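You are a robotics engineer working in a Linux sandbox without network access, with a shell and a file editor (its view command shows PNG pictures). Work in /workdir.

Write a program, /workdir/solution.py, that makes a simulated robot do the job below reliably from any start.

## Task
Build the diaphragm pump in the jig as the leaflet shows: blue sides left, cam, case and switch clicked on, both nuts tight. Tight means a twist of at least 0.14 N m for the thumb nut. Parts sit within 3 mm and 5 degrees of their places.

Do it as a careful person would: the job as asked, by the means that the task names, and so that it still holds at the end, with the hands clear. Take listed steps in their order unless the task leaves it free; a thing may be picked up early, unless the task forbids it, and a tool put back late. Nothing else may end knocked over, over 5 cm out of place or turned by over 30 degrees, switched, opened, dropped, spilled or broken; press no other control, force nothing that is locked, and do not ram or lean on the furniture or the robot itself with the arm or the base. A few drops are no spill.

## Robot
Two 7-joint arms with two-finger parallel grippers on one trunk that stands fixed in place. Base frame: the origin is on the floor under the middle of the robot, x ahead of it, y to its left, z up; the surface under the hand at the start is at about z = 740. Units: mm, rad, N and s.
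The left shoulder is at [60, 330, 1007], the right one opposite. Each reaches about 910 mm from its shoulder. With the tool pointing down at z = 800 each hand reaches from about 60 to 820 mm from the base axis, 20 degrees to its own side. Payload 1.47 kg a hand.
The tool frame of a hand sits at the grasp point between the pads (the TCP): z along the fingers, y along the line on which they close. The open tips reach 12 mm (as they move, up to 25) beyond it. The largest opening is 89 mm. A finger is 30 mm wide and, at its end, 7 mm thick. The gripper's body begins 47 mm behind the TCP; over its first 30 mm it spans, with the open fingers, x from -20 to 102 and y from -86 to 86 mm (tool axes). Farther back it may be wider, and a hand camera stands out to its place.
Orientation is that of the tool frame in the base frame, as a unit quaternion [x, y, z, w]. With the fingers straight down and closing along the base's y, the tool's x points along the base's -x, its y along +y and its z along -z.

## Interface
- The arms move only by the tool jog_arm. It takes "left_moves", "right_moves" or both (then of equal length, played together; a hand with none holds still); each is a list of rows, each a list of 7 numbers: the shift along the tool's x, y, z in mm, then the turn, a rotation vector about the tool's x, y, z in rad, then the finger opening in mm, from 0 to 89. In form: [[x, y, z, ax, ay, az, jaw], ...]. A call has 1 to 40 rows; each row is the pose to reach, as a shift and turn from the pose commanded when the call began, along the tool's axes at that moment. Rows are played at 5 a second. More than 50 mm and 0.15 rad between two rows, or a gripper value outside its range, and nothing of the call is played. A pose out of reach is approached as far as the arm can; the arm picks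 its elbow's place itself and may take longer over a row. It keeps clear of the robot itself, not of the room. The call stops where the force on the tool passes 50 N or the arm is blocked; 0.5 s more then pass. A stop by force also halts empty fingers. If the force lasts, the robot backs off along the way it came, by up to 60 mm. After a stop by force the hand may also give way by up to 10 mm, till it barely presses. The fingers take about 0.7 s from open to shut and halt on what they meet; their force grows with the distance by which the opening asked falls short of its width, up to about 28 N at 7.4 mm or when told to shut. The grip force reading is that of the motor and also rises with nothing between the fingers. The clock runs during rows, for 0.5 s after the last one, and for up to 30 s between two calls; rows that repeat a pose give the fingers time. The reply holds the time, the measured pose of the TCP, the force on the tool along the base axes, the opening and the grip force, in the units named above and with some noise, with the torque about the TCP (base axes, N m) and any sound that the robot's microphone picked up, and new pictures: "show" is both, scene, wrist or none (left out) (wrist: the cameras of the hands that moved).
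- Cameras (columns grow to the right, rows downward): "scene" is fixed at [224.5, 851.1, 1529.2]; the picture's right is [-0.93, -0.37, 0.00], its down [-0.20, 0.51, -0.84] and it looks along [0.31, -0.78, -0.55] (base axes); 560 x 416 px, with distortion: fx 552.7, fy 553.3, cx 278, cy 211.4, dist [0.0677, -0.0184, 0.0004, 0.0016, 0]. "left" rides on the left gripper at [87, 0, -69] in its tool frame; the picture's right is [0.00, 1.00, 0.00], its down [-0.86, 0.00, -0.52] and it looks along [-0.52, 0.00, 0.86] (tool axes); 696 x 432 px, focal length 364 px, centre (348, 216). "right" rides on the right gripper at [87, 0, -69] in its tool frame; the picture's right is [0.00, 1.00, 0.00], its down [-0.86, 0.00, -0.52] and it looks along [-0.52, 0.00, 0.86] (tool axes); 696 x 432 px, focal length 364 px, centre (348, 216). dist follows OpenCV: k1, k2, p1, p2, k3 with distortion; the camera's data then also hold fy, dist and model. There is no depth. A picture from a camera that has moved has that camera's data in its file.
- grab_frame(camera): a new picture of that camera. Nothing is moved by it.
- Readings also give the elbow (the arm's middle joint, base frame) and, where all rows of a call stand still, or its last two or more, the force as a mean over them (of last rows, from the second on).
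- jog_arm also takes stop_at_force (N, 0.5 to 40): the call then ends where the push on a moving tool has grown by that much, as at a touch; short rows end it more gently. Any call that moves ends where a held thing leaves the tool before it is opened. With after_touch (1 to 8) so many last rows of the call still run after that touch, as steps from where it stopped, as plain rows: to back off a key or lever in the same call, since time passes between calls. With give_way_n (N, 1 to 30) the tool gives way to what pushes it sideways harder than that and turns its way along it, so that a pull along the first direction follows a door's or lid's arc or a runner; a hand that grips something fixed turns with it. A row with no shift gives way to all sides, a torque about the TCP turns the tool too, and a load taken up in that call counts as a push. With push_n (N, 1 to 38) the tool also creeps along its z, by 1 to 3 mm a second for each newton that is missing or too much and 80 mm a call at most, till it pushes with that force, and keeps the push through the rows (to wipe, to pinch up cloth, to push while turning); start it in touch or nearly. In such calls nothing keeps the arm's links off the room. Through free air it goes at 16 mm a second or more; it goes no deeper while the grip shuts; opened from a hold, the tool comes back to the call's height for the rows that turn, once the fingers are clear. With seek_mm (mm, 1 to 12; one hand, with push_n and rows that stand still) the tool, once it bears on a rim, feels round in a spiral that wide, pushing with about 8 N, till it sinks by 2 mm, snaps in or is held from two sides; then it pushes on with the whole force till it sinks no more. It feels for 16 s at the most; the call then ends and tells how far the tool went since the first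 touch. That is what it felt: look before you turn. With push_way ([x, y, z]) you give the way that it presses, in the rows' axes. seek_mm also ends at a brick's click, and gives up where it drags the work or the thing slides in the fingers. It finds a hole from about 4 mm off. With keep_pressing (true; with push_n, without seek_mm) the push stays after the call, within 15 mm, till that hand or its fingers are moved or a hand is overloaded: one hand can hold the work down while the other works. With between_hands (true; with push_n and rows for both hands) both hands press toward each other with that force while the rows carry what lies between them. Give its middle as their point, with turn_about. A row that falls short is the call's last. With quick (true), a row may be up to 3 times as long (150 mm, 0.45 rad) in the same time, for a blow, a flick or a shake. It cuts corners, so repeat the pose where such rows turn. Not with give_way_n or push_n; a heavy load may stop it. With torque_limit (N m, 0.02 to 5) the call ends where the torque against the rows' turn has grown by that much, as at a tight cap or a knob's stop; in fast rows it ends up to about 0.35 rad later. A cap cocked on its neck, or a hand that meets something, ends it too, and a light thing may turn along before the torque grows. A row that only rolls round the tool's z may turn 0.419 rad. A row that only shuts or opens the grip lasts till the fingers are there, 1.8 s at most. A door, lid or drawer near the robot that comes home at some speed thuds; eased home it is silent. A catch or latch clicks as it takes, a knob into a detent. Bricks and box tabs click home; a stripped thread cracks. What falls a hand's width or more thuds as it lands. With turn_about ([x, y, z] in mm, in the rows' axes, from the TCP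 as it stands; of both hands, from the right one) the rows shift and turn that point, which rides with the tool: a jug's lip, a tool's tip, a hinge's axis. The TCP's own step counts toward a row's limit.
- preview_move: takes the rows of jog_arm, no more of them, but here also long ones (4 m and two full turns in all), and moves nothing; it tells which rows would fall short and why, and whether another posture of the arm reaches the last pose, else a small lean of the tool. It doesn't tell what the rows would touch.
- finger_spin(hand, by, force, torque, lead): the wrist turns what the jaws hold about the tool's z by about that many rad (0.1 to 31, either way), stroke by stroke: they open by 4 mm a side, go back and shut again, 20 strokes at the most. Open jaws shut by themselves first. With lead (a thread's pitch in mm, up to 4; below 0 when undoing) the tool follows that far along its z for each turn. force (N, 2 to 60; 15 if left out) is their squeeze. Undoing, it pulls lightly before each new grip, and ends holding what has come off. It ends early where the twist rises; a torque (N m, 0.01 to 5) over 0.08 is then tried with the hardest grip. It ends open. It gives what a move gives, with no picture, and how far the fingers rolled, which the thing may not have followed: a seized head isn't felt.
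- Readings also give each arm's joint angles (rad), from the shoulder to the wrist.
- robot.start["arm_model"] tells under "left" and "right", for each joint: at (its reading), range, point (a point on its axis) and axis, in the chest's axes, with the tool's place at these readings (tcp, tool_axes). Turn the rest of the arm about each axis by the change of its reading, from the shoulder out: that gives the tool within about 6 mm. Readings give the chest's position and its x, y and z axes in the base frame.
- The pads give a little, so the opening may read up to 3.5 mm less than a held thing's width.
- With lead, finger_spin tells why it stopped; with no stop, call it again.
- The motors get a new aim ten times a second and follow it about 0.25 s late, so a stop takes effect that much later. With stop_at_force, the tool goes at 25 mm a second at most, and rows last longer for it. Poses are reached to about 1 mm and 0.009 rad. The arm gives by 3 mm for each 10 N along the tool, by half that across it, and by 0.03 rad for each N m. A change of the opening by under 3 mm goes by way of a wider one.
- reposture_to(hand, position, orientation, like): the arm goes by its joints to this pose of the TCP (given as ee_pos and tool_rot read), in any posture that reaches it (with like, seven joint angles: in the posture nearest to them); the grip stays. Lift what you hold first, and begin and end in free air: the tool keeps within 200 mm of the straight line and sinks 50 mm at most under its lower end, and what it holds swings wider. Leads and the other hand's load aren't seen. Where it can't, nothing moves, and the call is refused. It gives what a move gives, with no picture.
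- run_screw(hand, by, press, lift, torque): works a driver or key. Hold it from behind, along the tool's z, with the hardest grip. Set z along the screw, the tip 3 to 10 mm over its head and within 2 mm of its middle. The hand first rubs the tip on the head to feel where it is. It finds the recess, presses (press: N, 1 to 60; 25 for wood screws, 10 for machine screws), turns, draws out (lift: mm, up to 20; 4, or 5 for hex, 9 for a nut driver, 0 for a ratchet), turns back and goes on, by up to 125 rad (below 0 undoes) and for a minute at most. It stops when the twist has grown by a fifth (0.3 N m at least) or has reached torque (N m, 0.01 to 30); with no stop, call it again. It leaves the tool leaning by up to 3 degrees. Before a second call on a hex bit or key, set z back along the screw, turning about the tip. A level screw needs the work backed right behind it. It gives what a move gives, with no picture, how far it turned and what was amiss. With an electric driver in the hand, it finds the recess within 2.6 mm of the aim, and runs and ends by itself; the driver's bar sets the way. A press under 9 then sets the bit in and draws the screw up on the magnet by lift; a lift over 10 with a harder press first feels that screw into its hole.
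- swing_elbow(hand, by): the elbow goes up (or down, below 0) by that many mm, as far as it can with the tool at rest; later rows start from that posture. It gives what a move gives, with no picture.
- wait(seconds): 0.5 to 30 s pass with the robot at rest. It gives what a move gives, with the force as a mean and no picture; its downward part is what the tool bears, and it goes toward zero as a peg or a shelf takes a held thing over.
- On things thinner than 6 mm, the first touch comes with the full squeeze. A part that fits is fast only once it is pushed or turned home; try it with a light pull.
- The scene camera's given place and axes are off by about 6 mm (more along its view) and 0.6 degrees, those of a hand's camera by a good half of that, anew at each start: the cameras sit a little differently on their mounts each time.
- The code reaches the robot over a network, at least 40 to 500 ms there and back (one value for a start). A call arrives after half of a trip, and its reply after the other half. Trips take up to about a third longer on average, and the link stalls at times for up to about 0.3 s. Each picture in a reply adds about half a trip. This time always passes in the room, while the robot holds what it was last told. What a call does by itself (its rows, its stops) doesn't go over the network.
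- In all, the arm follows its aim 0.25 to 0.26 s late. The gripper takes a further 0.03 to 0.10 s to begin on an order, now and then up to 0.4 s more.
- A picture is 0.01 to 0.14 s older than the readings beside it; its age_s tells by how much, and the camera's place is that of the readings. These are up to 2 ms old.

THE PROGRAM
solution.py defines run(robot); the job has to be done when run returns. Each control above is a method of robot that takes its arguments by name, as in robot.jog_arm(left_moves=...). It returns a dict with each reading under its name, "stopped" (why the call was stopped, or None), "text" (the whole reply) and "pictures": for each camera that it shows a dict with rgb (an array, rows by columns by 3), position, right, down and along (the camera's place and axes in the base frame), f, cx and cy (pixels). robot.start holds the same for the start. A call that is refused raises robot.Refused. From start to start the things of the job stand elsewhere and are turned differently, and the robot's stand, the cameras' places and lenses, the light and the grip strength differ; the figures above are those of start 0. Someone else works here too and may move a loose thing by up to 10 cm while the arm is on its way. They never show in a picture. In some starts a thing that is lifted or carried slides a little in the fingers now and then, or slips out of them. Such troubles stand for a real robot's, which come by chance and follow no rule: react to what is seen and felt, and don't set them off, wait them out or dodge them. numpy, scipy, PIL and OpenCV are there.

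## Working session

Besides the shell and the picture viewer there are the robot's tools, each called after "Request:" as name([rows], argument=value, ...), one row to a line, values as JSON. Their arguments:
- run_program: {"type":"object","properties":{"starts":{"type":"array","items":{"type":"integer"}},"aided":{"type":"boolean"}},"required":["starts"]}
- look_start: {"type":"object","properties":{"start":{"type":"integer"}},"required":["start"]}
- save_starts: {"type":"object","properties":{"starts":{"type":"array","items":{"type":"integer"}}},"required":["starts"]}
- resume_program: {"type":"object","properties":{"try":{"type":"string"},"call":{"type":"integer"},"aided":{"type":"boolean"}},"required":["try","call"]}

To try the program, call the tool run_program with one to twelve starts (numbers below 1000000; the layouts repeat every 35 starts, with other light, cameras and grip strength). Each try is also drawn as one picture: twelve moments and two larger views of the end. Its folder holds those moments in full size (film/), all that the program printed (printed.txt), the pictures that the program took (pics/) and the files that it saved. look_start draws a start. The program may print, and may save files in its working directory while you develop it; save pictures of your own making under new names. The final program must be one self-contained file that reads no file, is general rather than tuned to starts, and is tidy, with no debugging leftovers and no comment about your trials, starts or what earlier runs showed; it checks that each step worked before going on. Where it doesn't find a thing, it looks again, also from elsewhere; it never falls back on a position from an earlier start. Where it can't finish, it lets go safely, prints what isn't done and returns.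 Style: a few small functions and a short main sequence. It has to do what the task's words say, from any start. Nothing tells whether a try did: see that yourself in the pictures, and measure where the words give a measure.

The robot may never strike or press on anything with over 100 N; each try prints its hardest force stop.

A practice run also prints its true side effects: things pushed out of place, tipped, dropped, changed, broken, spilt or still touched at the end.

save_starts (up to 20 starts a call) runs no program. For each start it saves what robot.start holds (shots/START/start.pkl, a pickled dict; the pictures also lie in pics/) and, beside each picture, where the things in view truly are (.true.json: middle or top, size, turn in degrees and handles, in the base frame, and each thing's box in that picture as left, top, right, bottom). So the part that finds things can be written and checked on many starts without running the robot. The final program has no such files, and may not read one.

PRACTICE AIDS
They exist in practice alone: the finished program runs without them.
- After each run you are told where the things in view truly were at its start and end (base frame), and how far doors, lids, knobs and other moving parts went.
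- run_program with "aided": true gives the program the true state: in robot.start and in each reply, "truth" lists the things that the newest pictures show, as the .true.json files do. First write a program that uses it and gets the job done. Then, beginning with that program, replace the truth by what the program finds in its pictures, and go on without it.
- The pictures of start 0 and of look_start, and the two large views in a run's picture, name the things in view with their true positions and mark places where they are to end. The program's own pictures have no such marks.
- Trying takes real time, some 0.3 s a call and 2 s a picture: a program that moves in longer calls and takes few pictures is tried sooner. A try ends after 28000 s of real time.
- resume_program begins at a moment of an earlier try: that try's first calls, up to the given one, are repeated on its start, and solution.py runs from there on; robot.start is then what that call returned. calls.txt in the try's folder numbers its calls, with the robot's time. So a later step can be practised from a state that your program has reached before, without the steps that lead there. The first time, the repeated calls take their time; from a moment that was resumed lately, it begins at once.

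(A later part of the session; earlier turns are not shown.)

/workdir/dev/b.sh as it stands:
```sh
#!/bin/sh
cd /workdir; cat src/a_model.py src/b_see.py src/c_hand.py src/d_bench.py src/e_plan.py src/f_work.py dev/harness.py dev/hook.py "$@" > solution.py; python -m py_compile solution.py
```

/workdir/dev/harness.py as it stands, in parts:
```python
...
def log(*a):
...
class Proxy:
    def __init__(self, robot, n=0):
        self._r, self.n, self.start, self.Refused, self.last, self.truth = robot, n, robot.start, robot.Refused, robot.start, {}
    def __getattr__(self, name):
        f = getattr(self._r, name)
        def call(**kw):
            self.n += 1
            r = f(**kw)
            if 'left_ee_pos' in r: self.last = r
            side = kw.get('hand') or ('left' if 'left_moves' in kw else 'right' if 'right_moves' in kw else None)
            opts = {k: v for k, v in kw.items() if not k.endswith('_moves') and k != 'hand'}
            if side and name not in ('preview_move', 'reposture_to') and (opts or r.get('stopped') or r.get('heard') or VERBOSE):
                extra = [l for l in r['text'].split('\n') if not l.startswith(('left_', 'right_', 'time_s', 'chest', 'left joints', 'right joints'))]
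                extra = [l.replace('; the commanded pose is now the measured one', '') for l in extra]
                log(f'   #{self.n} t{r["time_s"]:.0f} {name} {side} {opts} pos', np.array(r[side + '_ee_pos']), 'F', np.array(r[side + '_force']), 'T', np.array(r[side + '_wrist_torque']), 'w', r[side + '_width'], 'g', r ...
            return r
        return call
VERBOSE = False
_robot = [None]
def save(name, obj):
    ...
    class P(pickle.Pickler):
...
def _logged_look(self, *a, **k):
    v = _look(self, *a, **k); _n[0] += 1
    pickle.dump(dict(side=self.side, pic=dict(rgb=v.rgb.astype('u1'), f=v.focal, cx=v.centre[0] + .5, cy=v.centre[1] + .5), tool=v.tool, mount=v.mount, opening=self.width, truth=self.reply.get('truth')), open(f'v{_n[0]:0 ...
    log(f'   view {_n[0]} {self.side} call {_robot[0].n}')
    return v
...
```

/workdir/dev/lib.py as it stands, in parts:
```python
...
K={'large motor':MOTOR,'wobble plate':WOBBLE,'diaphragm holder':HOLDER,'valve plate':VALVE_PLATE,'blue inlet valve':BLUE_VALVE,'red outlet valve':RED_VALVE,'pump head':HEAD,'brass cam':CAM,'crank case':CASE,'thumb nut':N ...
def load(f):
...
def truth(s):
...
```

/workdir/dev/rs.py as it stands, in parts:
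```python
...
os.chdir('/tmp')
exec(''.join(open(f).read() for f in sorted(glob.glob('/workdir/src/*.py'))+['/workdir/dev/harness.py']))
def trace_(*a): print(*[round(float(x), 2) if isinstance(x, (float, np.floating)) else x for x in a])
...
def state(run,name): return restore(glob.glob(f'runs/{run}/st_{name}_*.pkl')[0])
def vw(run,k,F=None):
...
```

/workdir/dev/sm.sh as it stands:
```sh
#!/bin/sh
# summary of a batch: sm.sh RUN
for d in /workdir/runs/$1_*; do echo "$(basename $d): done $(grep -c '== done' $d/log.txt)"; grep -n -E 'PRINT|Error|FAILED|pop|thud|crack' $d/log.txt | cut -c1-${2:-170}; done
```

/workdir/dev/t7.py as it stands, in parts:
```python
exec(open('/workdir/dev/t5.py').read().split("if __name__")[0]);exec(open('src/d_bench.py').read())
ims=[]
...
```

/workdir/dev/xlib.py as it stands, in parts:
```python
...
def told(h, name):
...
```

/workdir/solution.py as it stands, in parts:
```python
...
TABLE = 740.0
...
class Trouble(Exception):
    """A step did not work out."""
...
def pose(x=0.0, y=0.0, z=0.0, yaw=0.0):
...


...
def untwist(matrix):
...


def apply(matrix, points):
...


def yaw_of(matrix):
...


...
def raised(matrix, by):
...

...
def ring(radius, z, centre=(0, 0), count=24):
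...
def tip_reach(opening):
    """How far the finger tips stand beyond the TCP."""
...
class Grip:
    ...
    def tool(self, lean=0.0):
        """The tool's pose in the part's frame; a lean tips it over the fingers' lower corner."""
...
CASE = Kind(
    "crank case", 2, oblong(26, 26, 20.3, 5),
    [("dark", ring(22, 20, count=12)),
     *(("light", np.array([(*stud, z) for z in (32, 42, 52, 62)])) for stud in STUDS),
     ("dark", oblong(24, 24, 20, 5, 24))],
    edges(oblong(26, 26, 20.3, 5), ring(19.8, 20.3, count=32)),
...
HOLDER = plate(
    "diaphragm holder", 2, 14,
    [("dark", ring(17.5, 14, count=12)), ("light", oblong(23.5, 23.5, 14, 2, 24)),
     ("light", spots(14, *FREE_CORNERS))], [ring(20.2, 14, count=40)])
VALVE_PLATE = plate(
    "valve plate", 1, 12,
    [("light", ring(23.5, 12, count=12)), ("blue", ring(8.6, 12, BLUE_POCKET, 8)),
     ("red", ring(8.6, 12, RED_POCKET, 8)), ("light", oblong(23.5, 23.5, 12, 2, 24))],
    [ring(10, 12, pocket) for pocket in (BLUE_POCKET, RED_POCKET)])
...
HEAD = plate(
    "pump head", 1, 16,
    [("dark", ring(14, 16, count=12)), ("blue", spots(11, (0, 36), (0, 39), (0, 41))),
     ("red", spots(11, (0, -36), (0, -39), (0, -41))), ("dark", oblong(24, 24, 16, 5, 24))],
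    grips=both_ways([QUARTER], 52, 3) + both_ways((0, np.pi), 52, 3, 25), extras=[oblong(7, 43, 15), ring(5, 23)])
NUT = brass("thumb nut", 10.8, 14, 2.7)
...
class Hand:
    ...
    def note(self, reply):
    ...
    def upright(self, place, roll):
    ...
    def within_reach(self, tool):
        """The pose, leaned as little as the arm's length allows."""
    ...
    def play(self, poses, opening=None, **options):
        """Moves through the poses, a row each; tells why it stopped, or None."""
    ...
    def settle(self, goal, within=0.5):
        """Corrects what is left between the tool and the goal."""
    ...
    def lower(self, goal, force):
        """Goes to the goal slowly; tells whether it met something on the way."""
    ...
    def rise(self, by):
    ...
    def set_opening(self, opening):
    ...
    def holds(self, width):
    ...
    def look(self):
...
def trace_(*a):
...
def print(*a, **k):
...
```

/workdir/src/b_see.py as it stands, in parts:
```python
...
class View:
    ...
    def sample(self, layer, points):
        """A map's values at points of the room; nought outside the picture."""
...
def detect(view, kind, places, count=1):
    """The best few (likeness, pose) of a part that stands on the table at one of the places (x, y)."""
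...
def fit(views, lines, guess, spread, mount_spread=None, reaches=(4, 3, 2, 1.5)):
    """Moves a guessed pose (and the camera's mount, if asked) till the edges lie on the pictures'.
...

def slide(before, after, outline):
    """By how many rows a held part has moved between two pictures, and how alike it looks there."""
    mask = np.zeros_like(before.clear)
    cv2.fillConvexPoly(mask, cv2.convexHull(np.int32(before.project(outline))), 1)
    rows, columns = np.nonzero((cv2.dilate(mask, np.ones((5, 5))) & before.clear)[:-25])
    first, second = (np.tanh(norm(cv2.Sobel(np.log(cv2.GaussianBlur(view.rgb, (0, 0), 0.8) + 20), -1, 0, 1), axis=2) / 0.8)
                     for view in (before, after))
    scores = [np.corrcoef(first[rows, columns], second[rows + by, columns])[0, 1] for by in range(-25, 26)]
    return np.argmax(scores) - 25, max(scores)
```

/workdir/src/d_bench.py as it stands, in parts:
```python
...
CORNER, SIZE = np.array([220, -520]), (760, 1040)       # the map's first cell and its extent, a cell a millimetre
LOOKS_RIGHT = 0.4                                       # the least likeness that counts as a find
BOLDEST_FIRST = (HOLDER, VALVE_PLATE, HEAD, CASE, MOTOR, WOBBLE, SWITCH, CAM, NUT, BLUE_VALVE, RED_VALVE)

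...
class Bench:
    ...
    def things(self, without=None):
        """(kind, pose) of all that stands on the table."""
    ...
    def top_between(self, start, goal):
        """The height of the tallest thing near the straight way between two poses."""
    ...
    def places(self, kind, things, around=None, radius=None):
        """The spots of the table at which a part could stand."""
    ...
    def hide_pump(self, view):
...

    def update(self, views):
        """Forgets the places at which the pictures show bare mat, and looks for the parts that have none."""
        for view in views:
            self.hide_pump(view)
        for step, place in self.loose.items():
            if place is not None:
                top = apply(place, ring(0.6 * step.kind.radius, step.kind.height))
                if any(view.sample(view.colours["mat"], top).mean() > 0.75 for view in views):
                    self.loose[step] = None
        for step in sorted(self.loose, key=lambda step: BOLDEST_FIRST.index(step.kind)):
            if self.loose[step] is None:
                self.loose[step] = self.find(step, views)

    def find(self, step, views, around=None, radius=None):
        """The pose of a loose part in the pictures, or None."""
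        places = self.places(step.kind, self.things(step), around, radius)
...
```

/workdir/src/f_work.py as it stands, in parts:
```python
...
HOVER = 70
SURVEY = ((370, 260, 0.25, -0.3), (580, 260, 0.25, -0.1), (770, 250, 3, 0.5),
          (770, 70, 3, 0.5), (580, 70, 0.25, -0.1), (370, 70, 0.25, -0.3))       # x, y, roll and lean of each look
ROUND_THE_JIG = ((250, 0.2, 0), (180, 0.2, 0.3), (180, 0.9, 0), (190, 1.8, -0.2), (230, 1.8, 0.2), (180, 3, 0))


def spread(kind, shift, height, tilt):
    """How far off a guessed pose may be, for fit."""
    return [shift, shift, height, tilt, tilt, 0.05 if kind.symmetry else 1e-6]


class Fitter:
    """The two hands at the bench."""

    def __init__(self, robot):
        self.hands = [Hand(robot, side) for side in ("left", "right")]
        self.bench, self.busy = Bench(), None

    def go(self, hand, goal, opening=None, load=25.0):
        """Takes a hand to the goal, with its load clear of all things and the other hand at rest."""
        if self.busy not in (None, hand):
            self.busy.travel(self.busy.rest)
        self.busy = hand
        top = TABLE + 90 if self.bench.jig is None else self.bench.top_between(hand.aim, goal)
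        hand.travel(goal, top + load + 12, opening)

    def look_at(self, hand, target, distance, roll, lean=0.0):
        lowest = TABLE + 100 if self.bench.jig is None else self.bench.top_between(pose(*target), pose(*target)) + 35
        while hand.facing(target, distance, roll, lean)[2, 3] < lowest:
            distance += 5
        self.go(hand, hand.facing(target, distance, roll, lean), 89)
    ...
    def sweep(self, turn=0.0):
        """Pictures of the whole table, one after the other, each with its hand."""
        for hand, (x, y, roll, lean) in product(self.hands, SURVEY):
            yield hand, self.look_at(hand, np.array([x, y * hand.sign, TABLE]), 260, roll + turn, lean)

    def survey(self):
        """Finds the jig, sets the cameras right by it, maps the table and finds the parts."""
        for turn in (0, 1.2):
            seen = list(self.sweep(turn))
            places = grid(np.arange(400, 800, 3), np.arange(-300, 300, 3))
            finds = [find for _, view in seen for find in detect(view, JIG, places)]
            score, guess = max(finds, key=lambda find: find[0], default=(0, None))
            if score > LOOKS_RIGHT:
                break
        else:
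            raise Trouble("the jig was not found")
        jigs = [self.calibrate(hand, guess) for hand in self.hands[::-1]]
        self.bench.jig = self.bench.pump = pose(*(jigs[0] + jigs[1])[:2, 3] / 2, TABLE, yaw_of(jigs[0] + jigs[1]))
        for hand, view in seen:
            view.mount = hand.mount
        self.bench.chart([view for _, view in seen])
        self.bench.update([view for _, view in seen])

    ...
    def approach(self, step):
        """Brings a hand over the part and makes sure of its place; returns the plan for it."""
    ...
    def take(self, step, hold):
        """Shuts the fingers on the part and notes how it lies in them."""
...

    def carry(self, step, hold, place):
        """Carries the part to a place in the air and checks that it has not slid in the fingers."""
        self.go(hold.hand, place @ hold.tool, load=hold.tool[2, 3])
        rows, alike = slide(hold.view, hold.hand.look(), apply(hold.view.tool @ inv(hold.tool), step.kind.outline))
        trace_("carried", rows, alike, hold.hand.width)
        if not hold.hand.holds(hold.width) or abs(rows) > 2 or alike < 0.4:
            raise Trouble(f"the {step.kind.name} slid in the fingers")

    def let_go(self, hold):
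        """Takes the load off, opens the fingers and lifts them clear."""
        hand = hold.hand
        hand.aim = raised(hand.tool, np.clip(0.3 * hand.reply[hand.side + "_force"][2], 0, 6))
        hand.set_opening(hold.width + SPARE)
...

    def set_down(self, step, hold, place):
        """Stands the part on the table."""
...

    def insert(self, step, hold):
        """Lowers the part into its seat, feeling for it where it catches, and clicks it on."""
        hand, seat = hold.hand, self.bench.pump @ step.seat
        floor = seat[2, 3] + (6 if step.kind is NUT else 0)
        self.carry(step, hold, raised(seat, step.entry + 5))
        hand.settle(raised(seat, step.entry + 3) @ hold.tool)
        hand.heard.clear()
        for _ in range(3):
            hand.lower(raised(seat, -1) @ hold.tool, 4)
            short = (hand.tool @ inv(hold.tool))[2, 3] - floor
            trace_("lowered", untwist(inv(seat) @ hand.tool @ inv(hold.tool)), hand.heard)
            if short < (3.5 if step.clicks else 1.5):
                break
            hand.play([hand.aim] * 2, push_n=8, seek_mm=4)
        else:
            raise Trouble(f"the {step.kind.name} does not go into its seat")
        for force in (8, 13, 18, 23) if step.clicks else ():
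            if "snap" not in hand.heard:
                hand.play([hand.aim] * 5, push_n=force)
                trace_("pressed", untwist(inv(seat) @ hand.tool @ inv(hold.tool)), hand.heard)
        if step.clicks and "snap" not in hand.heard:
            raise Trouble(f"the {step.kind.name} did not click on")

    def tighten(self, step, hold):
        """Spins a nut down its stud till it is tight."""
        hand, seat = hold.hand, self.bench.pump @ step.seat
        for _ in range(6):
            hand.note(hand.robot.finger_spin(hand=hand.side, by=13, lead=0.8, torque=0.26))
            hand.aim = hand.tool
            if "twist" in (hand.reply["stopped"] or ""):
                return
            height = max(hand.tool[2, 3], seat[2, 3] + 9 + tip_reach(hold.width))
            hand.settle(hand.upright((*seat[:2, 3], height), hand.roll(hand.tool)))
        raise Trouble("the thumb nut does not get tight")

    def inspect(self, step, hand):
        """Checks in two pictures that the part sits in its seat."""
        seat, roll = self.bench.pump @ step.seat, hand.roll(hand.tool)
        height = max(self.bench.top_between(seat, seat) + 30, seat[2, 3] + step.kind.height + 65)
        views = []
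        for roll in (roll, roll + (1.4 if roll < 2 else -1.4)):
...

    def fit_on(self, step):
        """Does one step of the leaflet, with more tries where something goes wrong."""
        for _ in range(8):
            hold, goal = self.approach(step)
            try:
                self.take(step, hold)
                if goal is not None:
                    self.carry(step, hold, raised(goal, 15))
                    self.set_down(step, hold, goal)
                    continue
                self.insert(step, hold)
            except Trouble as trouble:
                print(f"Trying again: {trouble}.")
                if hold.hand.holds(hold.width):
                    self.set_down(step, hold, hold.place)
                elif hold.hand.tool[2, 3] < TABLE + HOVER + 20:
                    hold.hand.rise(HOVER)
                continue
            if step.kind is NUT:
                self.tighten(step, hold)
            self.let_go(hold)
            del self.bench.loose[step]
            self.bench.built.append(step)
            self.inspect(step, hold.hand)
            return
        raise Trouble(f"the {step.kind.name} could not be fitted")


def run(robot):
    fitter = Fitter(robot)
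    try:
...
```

```bash
cd /workdir && sed -n '222,260p' runs/024_start13/log.txt | grep -v '  view' | cut -c1-520; cat runs/024_start0/printed.txt; ls runs/024_start0 | grep -v -E '^v[0-9]|^st_'; cat shots/0/pics/000_scene.true.json | head -c 1500
```

```text
[363] inspect [ 0.08  0.26 -0.56  1.19 -1.61  0.91] 0.76
== done thumb nut, cpu 2
== saved step10 at call 363
[363] plan thumb nut right [652.7  -99.4   -0.98] roll 1.35 lean 0.0 cost 0.27 goal [459.94 -14.58  -0.69]
[367] hover [-0.97 -0.58 -0.    0.    0.   -0.  ] [0.71, 0.65]
   #368 t923 jog_arm right {'stop_at_force': 6} pos [652.1 -98.7 782.2] F [-0.8  0.1  0.5] T [ 0.01  0.04 -0.04] w 34.4 g 0.1 | 
   #369 t924 jog_arm right {'stop_at_force': 6} pos [652.1 -98.8 768. ] F [-0.1 -0.4  0. ] T [-0.02 -0.03 -0.02] w 34.4 g 0.1 | 
[372] taken [ 0.26  0.25 -0.01 -0.    0.   -0.  ] 0.47 22.1
[375] carried 0 0.97 22.1
   #376 t937 jog_arm right {'stop_at_force': 3} pos [460.  -14.2 767.9] F [ 0.3 -0.8  0.4] T [-0.02 -0.03  0.  ] w 22.1 g 23.1 | stopped in row 6 (right hand): the force on the tool changed by as much as was asked; the commanded pose now lies on the row's line, as far along as the tool got
[378] plan thumb nut left [459.94 -14.58   0.1 ] roll 1.6 lean 0.0 cost 3.12 goal False
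[382] hover [ 0.21 -0.7  -0.01 -0.    0.    0.  ] [0.71, 0.58]
   #383 t958 jog_arm left {'stop_at_force': 6} pos [461.3 -15.9 786.7] F [-0.2 -0.2 -0.2] T [0.01 0.01 0.  ] w 35.1 g 0.0 | 
   #384 t959 jog_arm left {'stop_at_force': 6} pos [460.8 -15.8 771.7] F [-0.3  0.6 -0.2] T [-0.03 -0.04  0.  ] w 35.1 g 0.1 | 
[390] taken [-0.11  0.81  0.   -0.    0.    0.  ] 0.47 22.0
[393] carried 0 0.97 22.0
   #398 t979 jog_arm left {'stop_at_force': 4} pos [679.3   6.  893.3] F [-0.6 -0.1  0.1] T [0.01 0.   0.02] w 22.0 g 22.9 | stopped in row 4 (left hand): the force on the tool changed by as much as was asked; the commanded pose now lies on the row's line, as far along as the tool got
[398] lowered [-0.28 -0.53  9.1  -0.01 -0.   -0.01] []
   #399 t996 jog_arm left {'push_n': 8, 'seek_mm': 4} pos [680.    4.4 888.4] F [ 2.  -0.2  8.2] T [ 0.   -0.07 -0.01] w 22.0 g 23.2 | the left tool went since the first touch: [0.2, -1.4, -4.9]
   #400 t998 jog_arm left {'stop_at_force': 4} pos [680.7   5.9 888.5] F [1.1 0.7 0.9] T [-0.02 -0.02  0.04] w 22.0 g 23.5 | stopped in row 3 (left hand): the force on the tool changed by as much as was asked; the commanded pose now lies on the row's line, as far along as the tool got
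[400] lowered [ 1.35 -0.54  4.3  -0.   -0.01 -0.  ] []
   #401 t1015 finger_spin left {'by': 13, 'lead': 0.8, 'torque': 0.26} pos [680.8   5.6 885.8] F [-0.1 -0.2  0. ] T [-0.05  0.02 -0.01] w 0.0 g 19.1 | heard: thud fingers rolled: 1.047 strokes: 1 stopped: the grip shut on nothing
   #403 t1019 finger_spin left {'by': 13, 'lead': 0.8, 'torque': 0.26} pos [680.    7.7 886.4] F [-0.6  0.4  0.1] T [ 0.02 -0.02 -0.03] w 0.0 g 18.7 | fingers rolled: 0.0 strokes: 0 stopped: the jaws are shut, and hold nothing
   #404 t1021 finger_spin left {'by': 13, 'lead': 0.8, 'torque': 0.26} pos [680.    7.7 886.4] F [-0.8  0.  -0.4] T [0.01 0.   0.03] w 0.0 g 18.5 | fingers rolled: 0.0 strokes: 0 stopped: the jaws are shut, and hold nothing
   #405 t1023 finger_spin left {'by': 13, 'lead': 0.8, 'torque': 0.26} pos [680.    7.7 886.4] F [ 0.6 -0.2  0.9] T [ 0.01  0.01 -0.03] w 0.0 g 18.8 | fingers rolled: 0.0 strokes: 0 stopped: the jaws are shut, and hold nothing
   #406 t1026 finger_spin left {'by': 13, 'lead': 0.8, 'torque': 0.26} pos [680.    7.6 886.4] F [ 0.4 -0.2  0.4] T [ 0.    0.01 -0.02] w 0.0 g 18.5 | fingers rolled: 0.0 strokes: 0 stopped: the jaws are shut, and hold nothing
   #407 t1028 finger_spin left {'by': 13, 'lead': 0.8, 'torque': 0.26} pos [680.    7.6 886.4] F [ 0.  -0.6 -0.4] T [0.   0.01 0.03] w 0.0 g 18.8 | fingers rolled: 0.0 strokes: 0 stopped: the jaws are shut, and hold nothing
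PRINT Stopped: the thumb nut does not get tight.
Trying again: the right hand was stopped on its way.
The pump is built.
calls.txt
film
film.png
log.txt
pics
printed.txt
solution.py
{"time_s": 0.0, "things": [{"name": "large motor", "centre": [715.0, 124.0, 772.0], "size": [35.0, 30.0, 64.0], "yaw": 113.0, "tilt": 0, "foot_top_z": [740.0, 804.0], "box": [171, 281, 189, 311]}, {"name": "wobble plate", "centre": [430.0, -7.0, 748.0], "size": [34.0, 34.0, 17.0], "yaw": 107.0, "tilt": 0, "foot_top_z": [740.0, 757.0], "box": [324, 287, 341, 303]}, {"name": "diaphragm holder", "centre": [521.0, 93.0, 747.0], "size": [52.0, 52.0, 14.0], "yaw": 146.0, "tilt": 0, "foot_top_z": [740.0, 754.0], "box": [257, 302, 292, 332]}, {"name": "valve plate", "centre": [747.0, -146.0, 746.0], "size": [52.0, 52.0, 12.0], "yaw": 117.0, "tilt": 0, "foot_top_z": [740.0, 752.0], "box": [214, 220, 235, 238]}, {"name": "blue inlet valve", "centre": [587.0, 5.0, 748.0], "size": [14.0, 14.0, 16.0], "yaw": 171.0, "tilt": 0, "foot_top_z": [740.0, 756.0], "box": [257, 277, 264, 286]}, {"name": "red outlet valve", "centre": [517.0, 0.0, 748.0], "size": [14.0, 14.0, 16.0], "yaw": -25.0, "tilt": 0, "foot_top_z": [740.0, 756.0], "box": [288, 283, 296, 293]}, {"name": "pump head", "centre": [673.0, -258.0, 751.0], "size": [86.0, 52.0, 23.0], "yaw": -154.0, "tilt": 0, "foot_top_z": [740.0, 763.0], "box": [252, 203, 285, 219]}, {"name": "brass cam", "centre": [754.0, 30.0, 745.0], "size": [16.0, 16.0, 11.0], "yaw": 76.0, "tilt": 0, "foot_top_z": [740.0, 751.0], "box": [183, 267, 190, 275]}, {"name": "crank case", "centre": [625.0, 106.0, 775.0], "size": [52.0, 52.0, 71.0], "yaw": 34.0, "tilt": 0
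```

```bash
cd /workdir && python - <<'E'
import re
p='src/d_bench.py';s=open(p).read()
a=s.index('    def update(self, views):')
s=s[:a]+'''    def update(self, views):
        """Forgets the places at which the pictures show bare mat, and looks for the parts that have none."""
        for view in views:
            self.hide_pump(view)
        for step, place in self.loose.items():
            if place is not None and bareness(views, step.kind, place) > 0.75:
                self.loose[step] = None
        for step in sorted(self.loose, key=lambda step: BOLDEST_FIRST.index(step.kind)):
            if self.loose[step] is None:
                self.loose[step] = self.find(step, views)

    def find(self, step, views, around=None, radius=None):
        """The pose of a loose part in the pictures, or None."""
        return find(views, step.kind, self.places(step.kind, self.things(step), around, radius))
'''
s=s.replace("LOOKS_RIGHT = 0.4                                       # the least likeness that counts as a find\n","")
open(p,'w').write(s)
p='src/b_see.py';s=open(p).read()
a=s.index('def slide(')
s=s[:a]+'''def spread(kind, shift, height, tilt):
    """How far off a guessed pose may be, for fit."""
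    return [shift, shift, height, tilt, tilt, 0.05 if kind.symmetry else 1e-6]


def bareness(views, kind, place):
    """How much bare mat the pictures show where a part should be."""
    top = apply(place, ring(0.6 * kind.radius, kind.height))
    return max(view.sample(view.colours["mat"], top).mean() for view in views)


def find(views, kind, places):
    """The pose at which both the colours and the edges show a part standing on the table, or None."""
    best, found = 0.2, None
    for view in views:
        for alike, guess in detect(view, kind, places, 2):
            if alike > max(best, 0.35) and bareness(views, kind, guess) < 0.5:
                place, _, met = fit([view], kind.edges, guess, spread(kind, 1.5, 0.1, 0.001), reaches=(3, 2, 1.5))
                if alike * met > best:
                    best, found = alike * met, pose(*place[:2, 3], TABLE, yaw_of(place))
    return found


'''+s[a:]
open(p,'w').write(s)
p='src/f_work.py';s=open(p).read()
a=s.index('SURVEY = ');b=s.index('ROUND_THE_JIG')
s=s[:a]+'''SURVEY = ((440, 220, 0.15, -0.3), (660, 220, 0.15, -0.2), (700, 220, 3.1, 0.5), (680, 30, 2.8, 0.5),
          (570, 40, 2.8, 0.4), (690, 40, 0.15, -0.1), (470, 40, 0.15, -0.3))     # x, y, roll and lean of each look
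'''+s[b:]
a=s.index('def spread(');b=s.index('class Fitter')
s=s[:a]+s[b:]
s=s.replace("TABLE]), 260, roll + turn, lean)","TABLE]), 320, roll + turn, lean)").replace("score > LOOKS_RIGHT","score > 0.4")
s=s.replace("ROUND_THE_JIG = ((250, 0.2, 0), (180, 0.2, 0.3), (180, 0.9, 0), (190, 1.8, -0.2), (230, 1.8, 0.2), (180, 3, 0))\n","""ROUND_THE_JIG = ((250, 0.2, 0), (180, 0.2, 0.3), (180, 0.9, 0), (190, 1.8, -0.2), (230, 1.8, 0.2), (180, 3, 0))
FEELING = np.r_[np.zeros((1, 3)), ring(1, 0, count=6), ring(2, 0, count=10)]      # where a seat is felt for
""")
a=s.index('    def carry(');b=s.index('    def let_go(')
s=s[:a]+'''    def check_grip(self, step, hold, rows_allowed):
        """Checks that the part has not slid in the fingers."""
        rows, alike = slide(hold.view, hold.hand.look(), apply(hold.view.tool @ inv(hold.tool), step.kind.outline))
        trace_("carried", rows, alike, hold.hand.width)
        if not hold.hand.holds(hold.width) or abs(rows) > rows_allowed or alike < 0.3:
            raise Trouble(f"the {step.kind.name} slid in the fingers")

    def carry(self, step, hold, place):
        """Carries the part to a place in the air."""
        self.go(hold.hand, place @ hold.tool, load=hold.tool[2, 3])
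        self.check_grip(step, hold, 2)

'''+s[b:]
a=s.index('    def insert(');b=s.index('    def fit_on(')
s=s[:a]+'''    def insert(self, step, hold):
        """Lowers the part into its seat, feeling for it where it catches, and clicks it on."""
        hand, seat = hold.hand, self.bench.pump @ step.seat
        slack = 6.5 if step.kind is NUT else 3.5 if step.clicks else 1.5

        def gap():
            if not hand.holds(hold.width):
                raise Trouble(f"the {step.kind.name} slipped out of the fingers")
            trace_("gap", untwist(inv(seat) @ hand.tool @ inv(hold.tool)), hand.heard)
            return (hand.tool @ inv(hold.tool))[2, 3] - seat[2, 3]

        self.carry(step, hold, raised(seat, step.entry + 5))
        hand.heard.clear()
        height = step.entry + 3
        for shift in FEELING:
            aim = seat @ pose(*shift)
            hand.settle(raised(aim, height) @ hold.tool)
            hand.lower(raised(aim, -1) @ hold.tool, 4)
            if gap() > slack:
                hand.play([hand.aim] * 4, push_n=7)
            if gap() < slack or "snap" in hand.heard:
                break
            height = gap() + 2
            hand.play([raised(hand.tool, 3.5)] * 2)
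            self.check_grip(step, hold, 5)
        else:
            raise Trouble(f"the {step.kind.name} does not go into its seat")
        for force in (8, 13, 18, 23) if step.clicks else ():
            if "snap" not in hand.heard:
                hand.play([hand.aim] * 5, push_n=force)
                gap()
        if step.clicks and "snap" not in hand.heard:
            raise Trouble(f"the {step.kind.name} did not click on")

    def tighten(self, step, hold):
        """Spins a nut down its stud till it is tight."""
        hand, seat = hold.hand, self.bench.pump @ step.seat
        for _ in range(7):
            hand.note(hand.robot.finger_spin(hand=hand.side, by=13, lead=0.8, torque=0.26))
            hand.aim, why = hand.tool, hand.reply["stopped"] or ""
            if "twist" in why:
                return
            hand.set_opening(hold.width + 10)
            if "nothing" in why:
                raise Trouble("the thumb nut came off its stud")
            hand.settle(hand.upright((*seat[:2, 3], seat[2, 3] + 10 + tip_reach(hold.width)), hand.roll(hand.tool)))
        raise Trouble("the thumb nut does not get tight")

    def inspect(self, step, hand):
        """Tells from two pictures whether the part sits in its seat, and notes how the pump stands now."""
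        seat, roll = self.bench.pump @ step.seat, hand.roll(hand.tool)
        height = max(self.bench.top_between(seat, seat) + 30, seat[2, 3] + step.kind.height + 65)
        views = []
        for roll in (roll, roll + (1.4 if roll < 2 else -1.4)):
            self.go(hand, hand.within_reach(hand.upright((*seat[:2, 3], height), roll)), 89)
            views.append(hand.look())
        seen, _, met = fit(views, step.kind.edges, seat, spread(step.kind, 1.5, 1.5, 0.02), reaches=(8, 6, 4, 3, 2, 1.5))
        off = untwist(inv(self.bench.jig @ step.seat) @ seen)
        trace_("inspect", off * (1, 1, 1, 1e2, 1e2, 1e2), met)
        if met < 0.25 or norm(off[:2]) > 2.8 or not -3.5 < off[2] < 2.2 or norm(off[3:]) > 0.08:
            return False
        for top in [built for built in self.bench.built + [step] if built.kind in (CASE, HOLDER, VALVE_PLATE, HEAD)][-1:]:
            seen, _, met = fit(views, top.kind.edges, self.bench.pump @ top.seat, spread(top.kind, 1.5, 1.5, 0.02))
            trace_("pump", untwist(inv(self.bench.pump @ top.seat) @ seen) * (1, 1, 1, 1e2, 1e2, 1e2), met)
            if met > 0.33:
                self.bench.pump = pose(*seen[:2, 3], TABLE, yaw_of(seen))
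        return True

'''+s[b:]
a=s.index('    def fit_on(');b=s.index('def run(')
s=s[:a]+'''    def fit_on(self, step):
        """Does one step of the leaflet, with more tries where something goes wrong."""
        for _ in range(8):
            hold, goal = self.approach(step)
            try:
                self.take(step, hold)
                if goal is not None:
                    self.carry(step, hold, raised(goal, 15))
                    self.set_down(step, hold, goal)
                    continue
                self.insert(step, hold)
                if step.kind is NUT:
                    self.tighten(step, hold)
            except Trouble as trouble:
                print(f"Trying again: {trouble}.")
                if hold.hand.holds(hold.width):
                    self.set_down(step, hold, hold.place)
                else:
                    hold.hand.rise(max(1, TABLE + 2 * HOVER - hold.hand.tool[2, 3]))
                continue
            self.let_go(hold)
            if not (self.inspect(step, hold.hand) or self.inspect(step, hold.hand)):
                raise Trouble(f"the {step.kind.name} does not sit right")
            del self.bench.loose[step]
            self.bench.built.append(step)
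            return
        raise Trouble(f"the {step.kind.name} could not be fitted")


'''+s[b:]
open(p,'w').write(s)
E
cat dev/t7.py dev/t9.py | head -60; python - <<'E'
import pickle
d=pickle.load(open('/workdir/shots/0/start.pkl','rb'));print(d.keys())
E
ls runs | head -12; grep -l -a truth runs/0{08,09,10,11,12}*/solution.py | head
```

```text
exec(open('/workdir/dev/t5.py').read().split("if __name__")[0]);exec(open('src/d_bench.py').read())
ims=[]
for s in SS:
    t0=time.time()
    V=views(s,range(1,25));T=truth(s)[:12];t1=time.time()
    B=Bench();B.jig=B.pump=cal[s,'left'][0];B.chart(V);t2=time.time();B.find_missing(V[:12])
    e=[]
    for st,P in B.loose.items():
        tr=[t for t in T if K[t['name']] is st.kind]
        e.append(-1 if P is None else min(norm(P[:2,3]-t['centre'][:2]) for t in tr))
    print(s,np.array(e).round(1),round(t1-t0,1),round(t2-t1,1),round(time.time()-t2,1))
    H=B.heights(B.things());im=np.dstack([np.clip(H*3,0,255),B.mat*90,np.clip(H,0,255)+(H>0)*60]).clip(0,255).astype('u1')[::-1,::-1]
    ims.append(np.ascontiguousarray(im))
mont(ims,'view/a.png',4,.4)
exec(open('/workdir/dev/t5.py').read().split("if __name__")[0]);exec(''.join(open(f'src/{f}.py').read() for f in('c_hand','d_bench','e_plan')))
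for s in ([int(a) for a in sys.argv[1:]] or SS):
    class R: start=pickle.load(open(f'shots/{s}/start.pkl','rb'))
    hands=[Hand(R,x) for x in('left','right')]
    V=views(s,range(1,25));B=Bench();B.jig=B.pump=cal[s,'left'][0];B.chart(V);B.update(V[:12])
    H=B.heights(B.things());cv2.imwrite('view/b.png',np.dstack([np.clip(H*3,0,255),B.mat*90,np.clip(H,0,255)+(H>0)*60]).clip(0,255).astype('u1')[::-1,::-1])
    out=[]
    for st in STEPS:
        o=''
        for k in range(4):
            try: h,g=plan(hands,B,st)
            except Trouble as e: o+='NONE';break
            o+=f"{h.hand.side[0]}{h.cost:.1f}"
            if g is None: break
            o+=f"~{tilt_of(h.tool):.2f}>";B.loose[st]=g
        out.append(o);del B.loose[st];B.built.append(st)
    print(s,' '.join(out))
dict_keys(['stopped', 'text', 'time_s', 'left_ee_pos', 'left_tool_rot', 'left_force', 'left_wrist_torque', 'left_width', 'left_grasp_force', 'left_joint angles', 'left_elbow', 'right_ee_pos', 'right_tool_rot', 'right_force', 'right_wrist_torque', 'right_width', 'right_grasp_force', 'right_joint angles', 'right_elbow', 'chest position', 'chest axes', 'pictures', 'arm_model'])
003_start0
004_start0
005_start0
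006_start17
007_start1
007_start10
007_start13
007_start14
007_start16
007_start2
007_start27
007_start33
runs/008_start17/solution.py
runs/009_start17/solution.py
runs/010_start17/solution.py
runs/011_start17/solution.py
runs/012_start17/solution.py
```

```bash
cd /workdir && python - <<'E'
p='dev/harness.py';s=open(p).read()
s=s.replace("            if 'left_ee_pos' in r: self.last = r\n","""            if 'left_ee_pos' in r: self.last = r
            if name == 'grab_frame' and r.get('truth'):
                self.truth = r['truth']
                for t in (self.truth['things'] if isinstance(self.truth, dict) else self.truth)[:12]:
                    key = (t['name'], round(t['centre'][0] / 10), round(t['centre'][1] / 10))
                    if abs(t.get('tilt', 0)) > 8 and key not in self.told and t['name'] in NAMES:
                        self.told.add(key); log('   TRUTH', {k: v for k, v in t.items() if k != 'box'})
""").replace("robot.start, {}\n","robot.start, {}\n        self.told = set()\n").replace("truth=self.reply.get('truth')","truth=_robot[0].truth")
s=s.replace("VERBOSE = False","VERBOSE = False\nNAMES = ('large motor','wobble plate','diaphragm holder','valve plate','blue inlet valve','red outlet valve','pump head','brass cam','crank case','thumb nut','pressure switch')")
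open(p,'w').write(s)
p='dev/sm.sh';s=open(p).read();open(p,'w').write(s.replace("PRINT|","PRINT|TRUTH|"))
E
sh dev/b.sh; export OMP_NUM_THREADS=1 OPENBLAS_NUM_THREADS=1; cat > /tmp/a.py <<'E'
exec(open('/workdir/dev/rs.py').read())
for run in ('024_start27','024_start0','024_start13'):
    F=state(run,'step0');B=F.bench;V=[vw(run,k,F) for k in range(1,13)]
    for st in B.loose: B.loose[st]=None
    t=time.time();B.update(V);T=truth(int(run.split('start')[1]))[:12]
    print([(-1 if P is None else round(min(norm(P[:2,3]-t['centre'][:2]) for t in T if K[t['name']] is st.kind),1)) for st,P in B.loose.items()],time.time()-t)
E
python /tmp/a.py
```

```text
[-1, np.float64(0.5), np.float64(0.2), np.float64(0.4), np.float64(0.6), np.float64(0.1), np.float64(0.6), np.float64(0.7), np.float64(0.2), np.float64(0.9), np.float64(0.4), np.float64(0.5)] 19.231589794158936
[np.float64(1.4), np.float64(0.7), np.float64(1.0), np.float64(0.9), np.float64(0.3), np.float64(1.3), np.float64(0.4), np.float64(0.3), np.float64(0.7), np.float64(0.8), np.float64(0.6), np.float64(0.8)] 19.01246452331543
[np.float64(0.2), np.float64(0.6), np.float64(0.9), np.float64(0.5), np.float64(0.6), np.float64(0.6), np.float64(0.7), np.float64(1.2), np.float64(0.8), np.float64(1.4), np.float64(0.4), np.float64(2.2)] 19.936147212982178
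```

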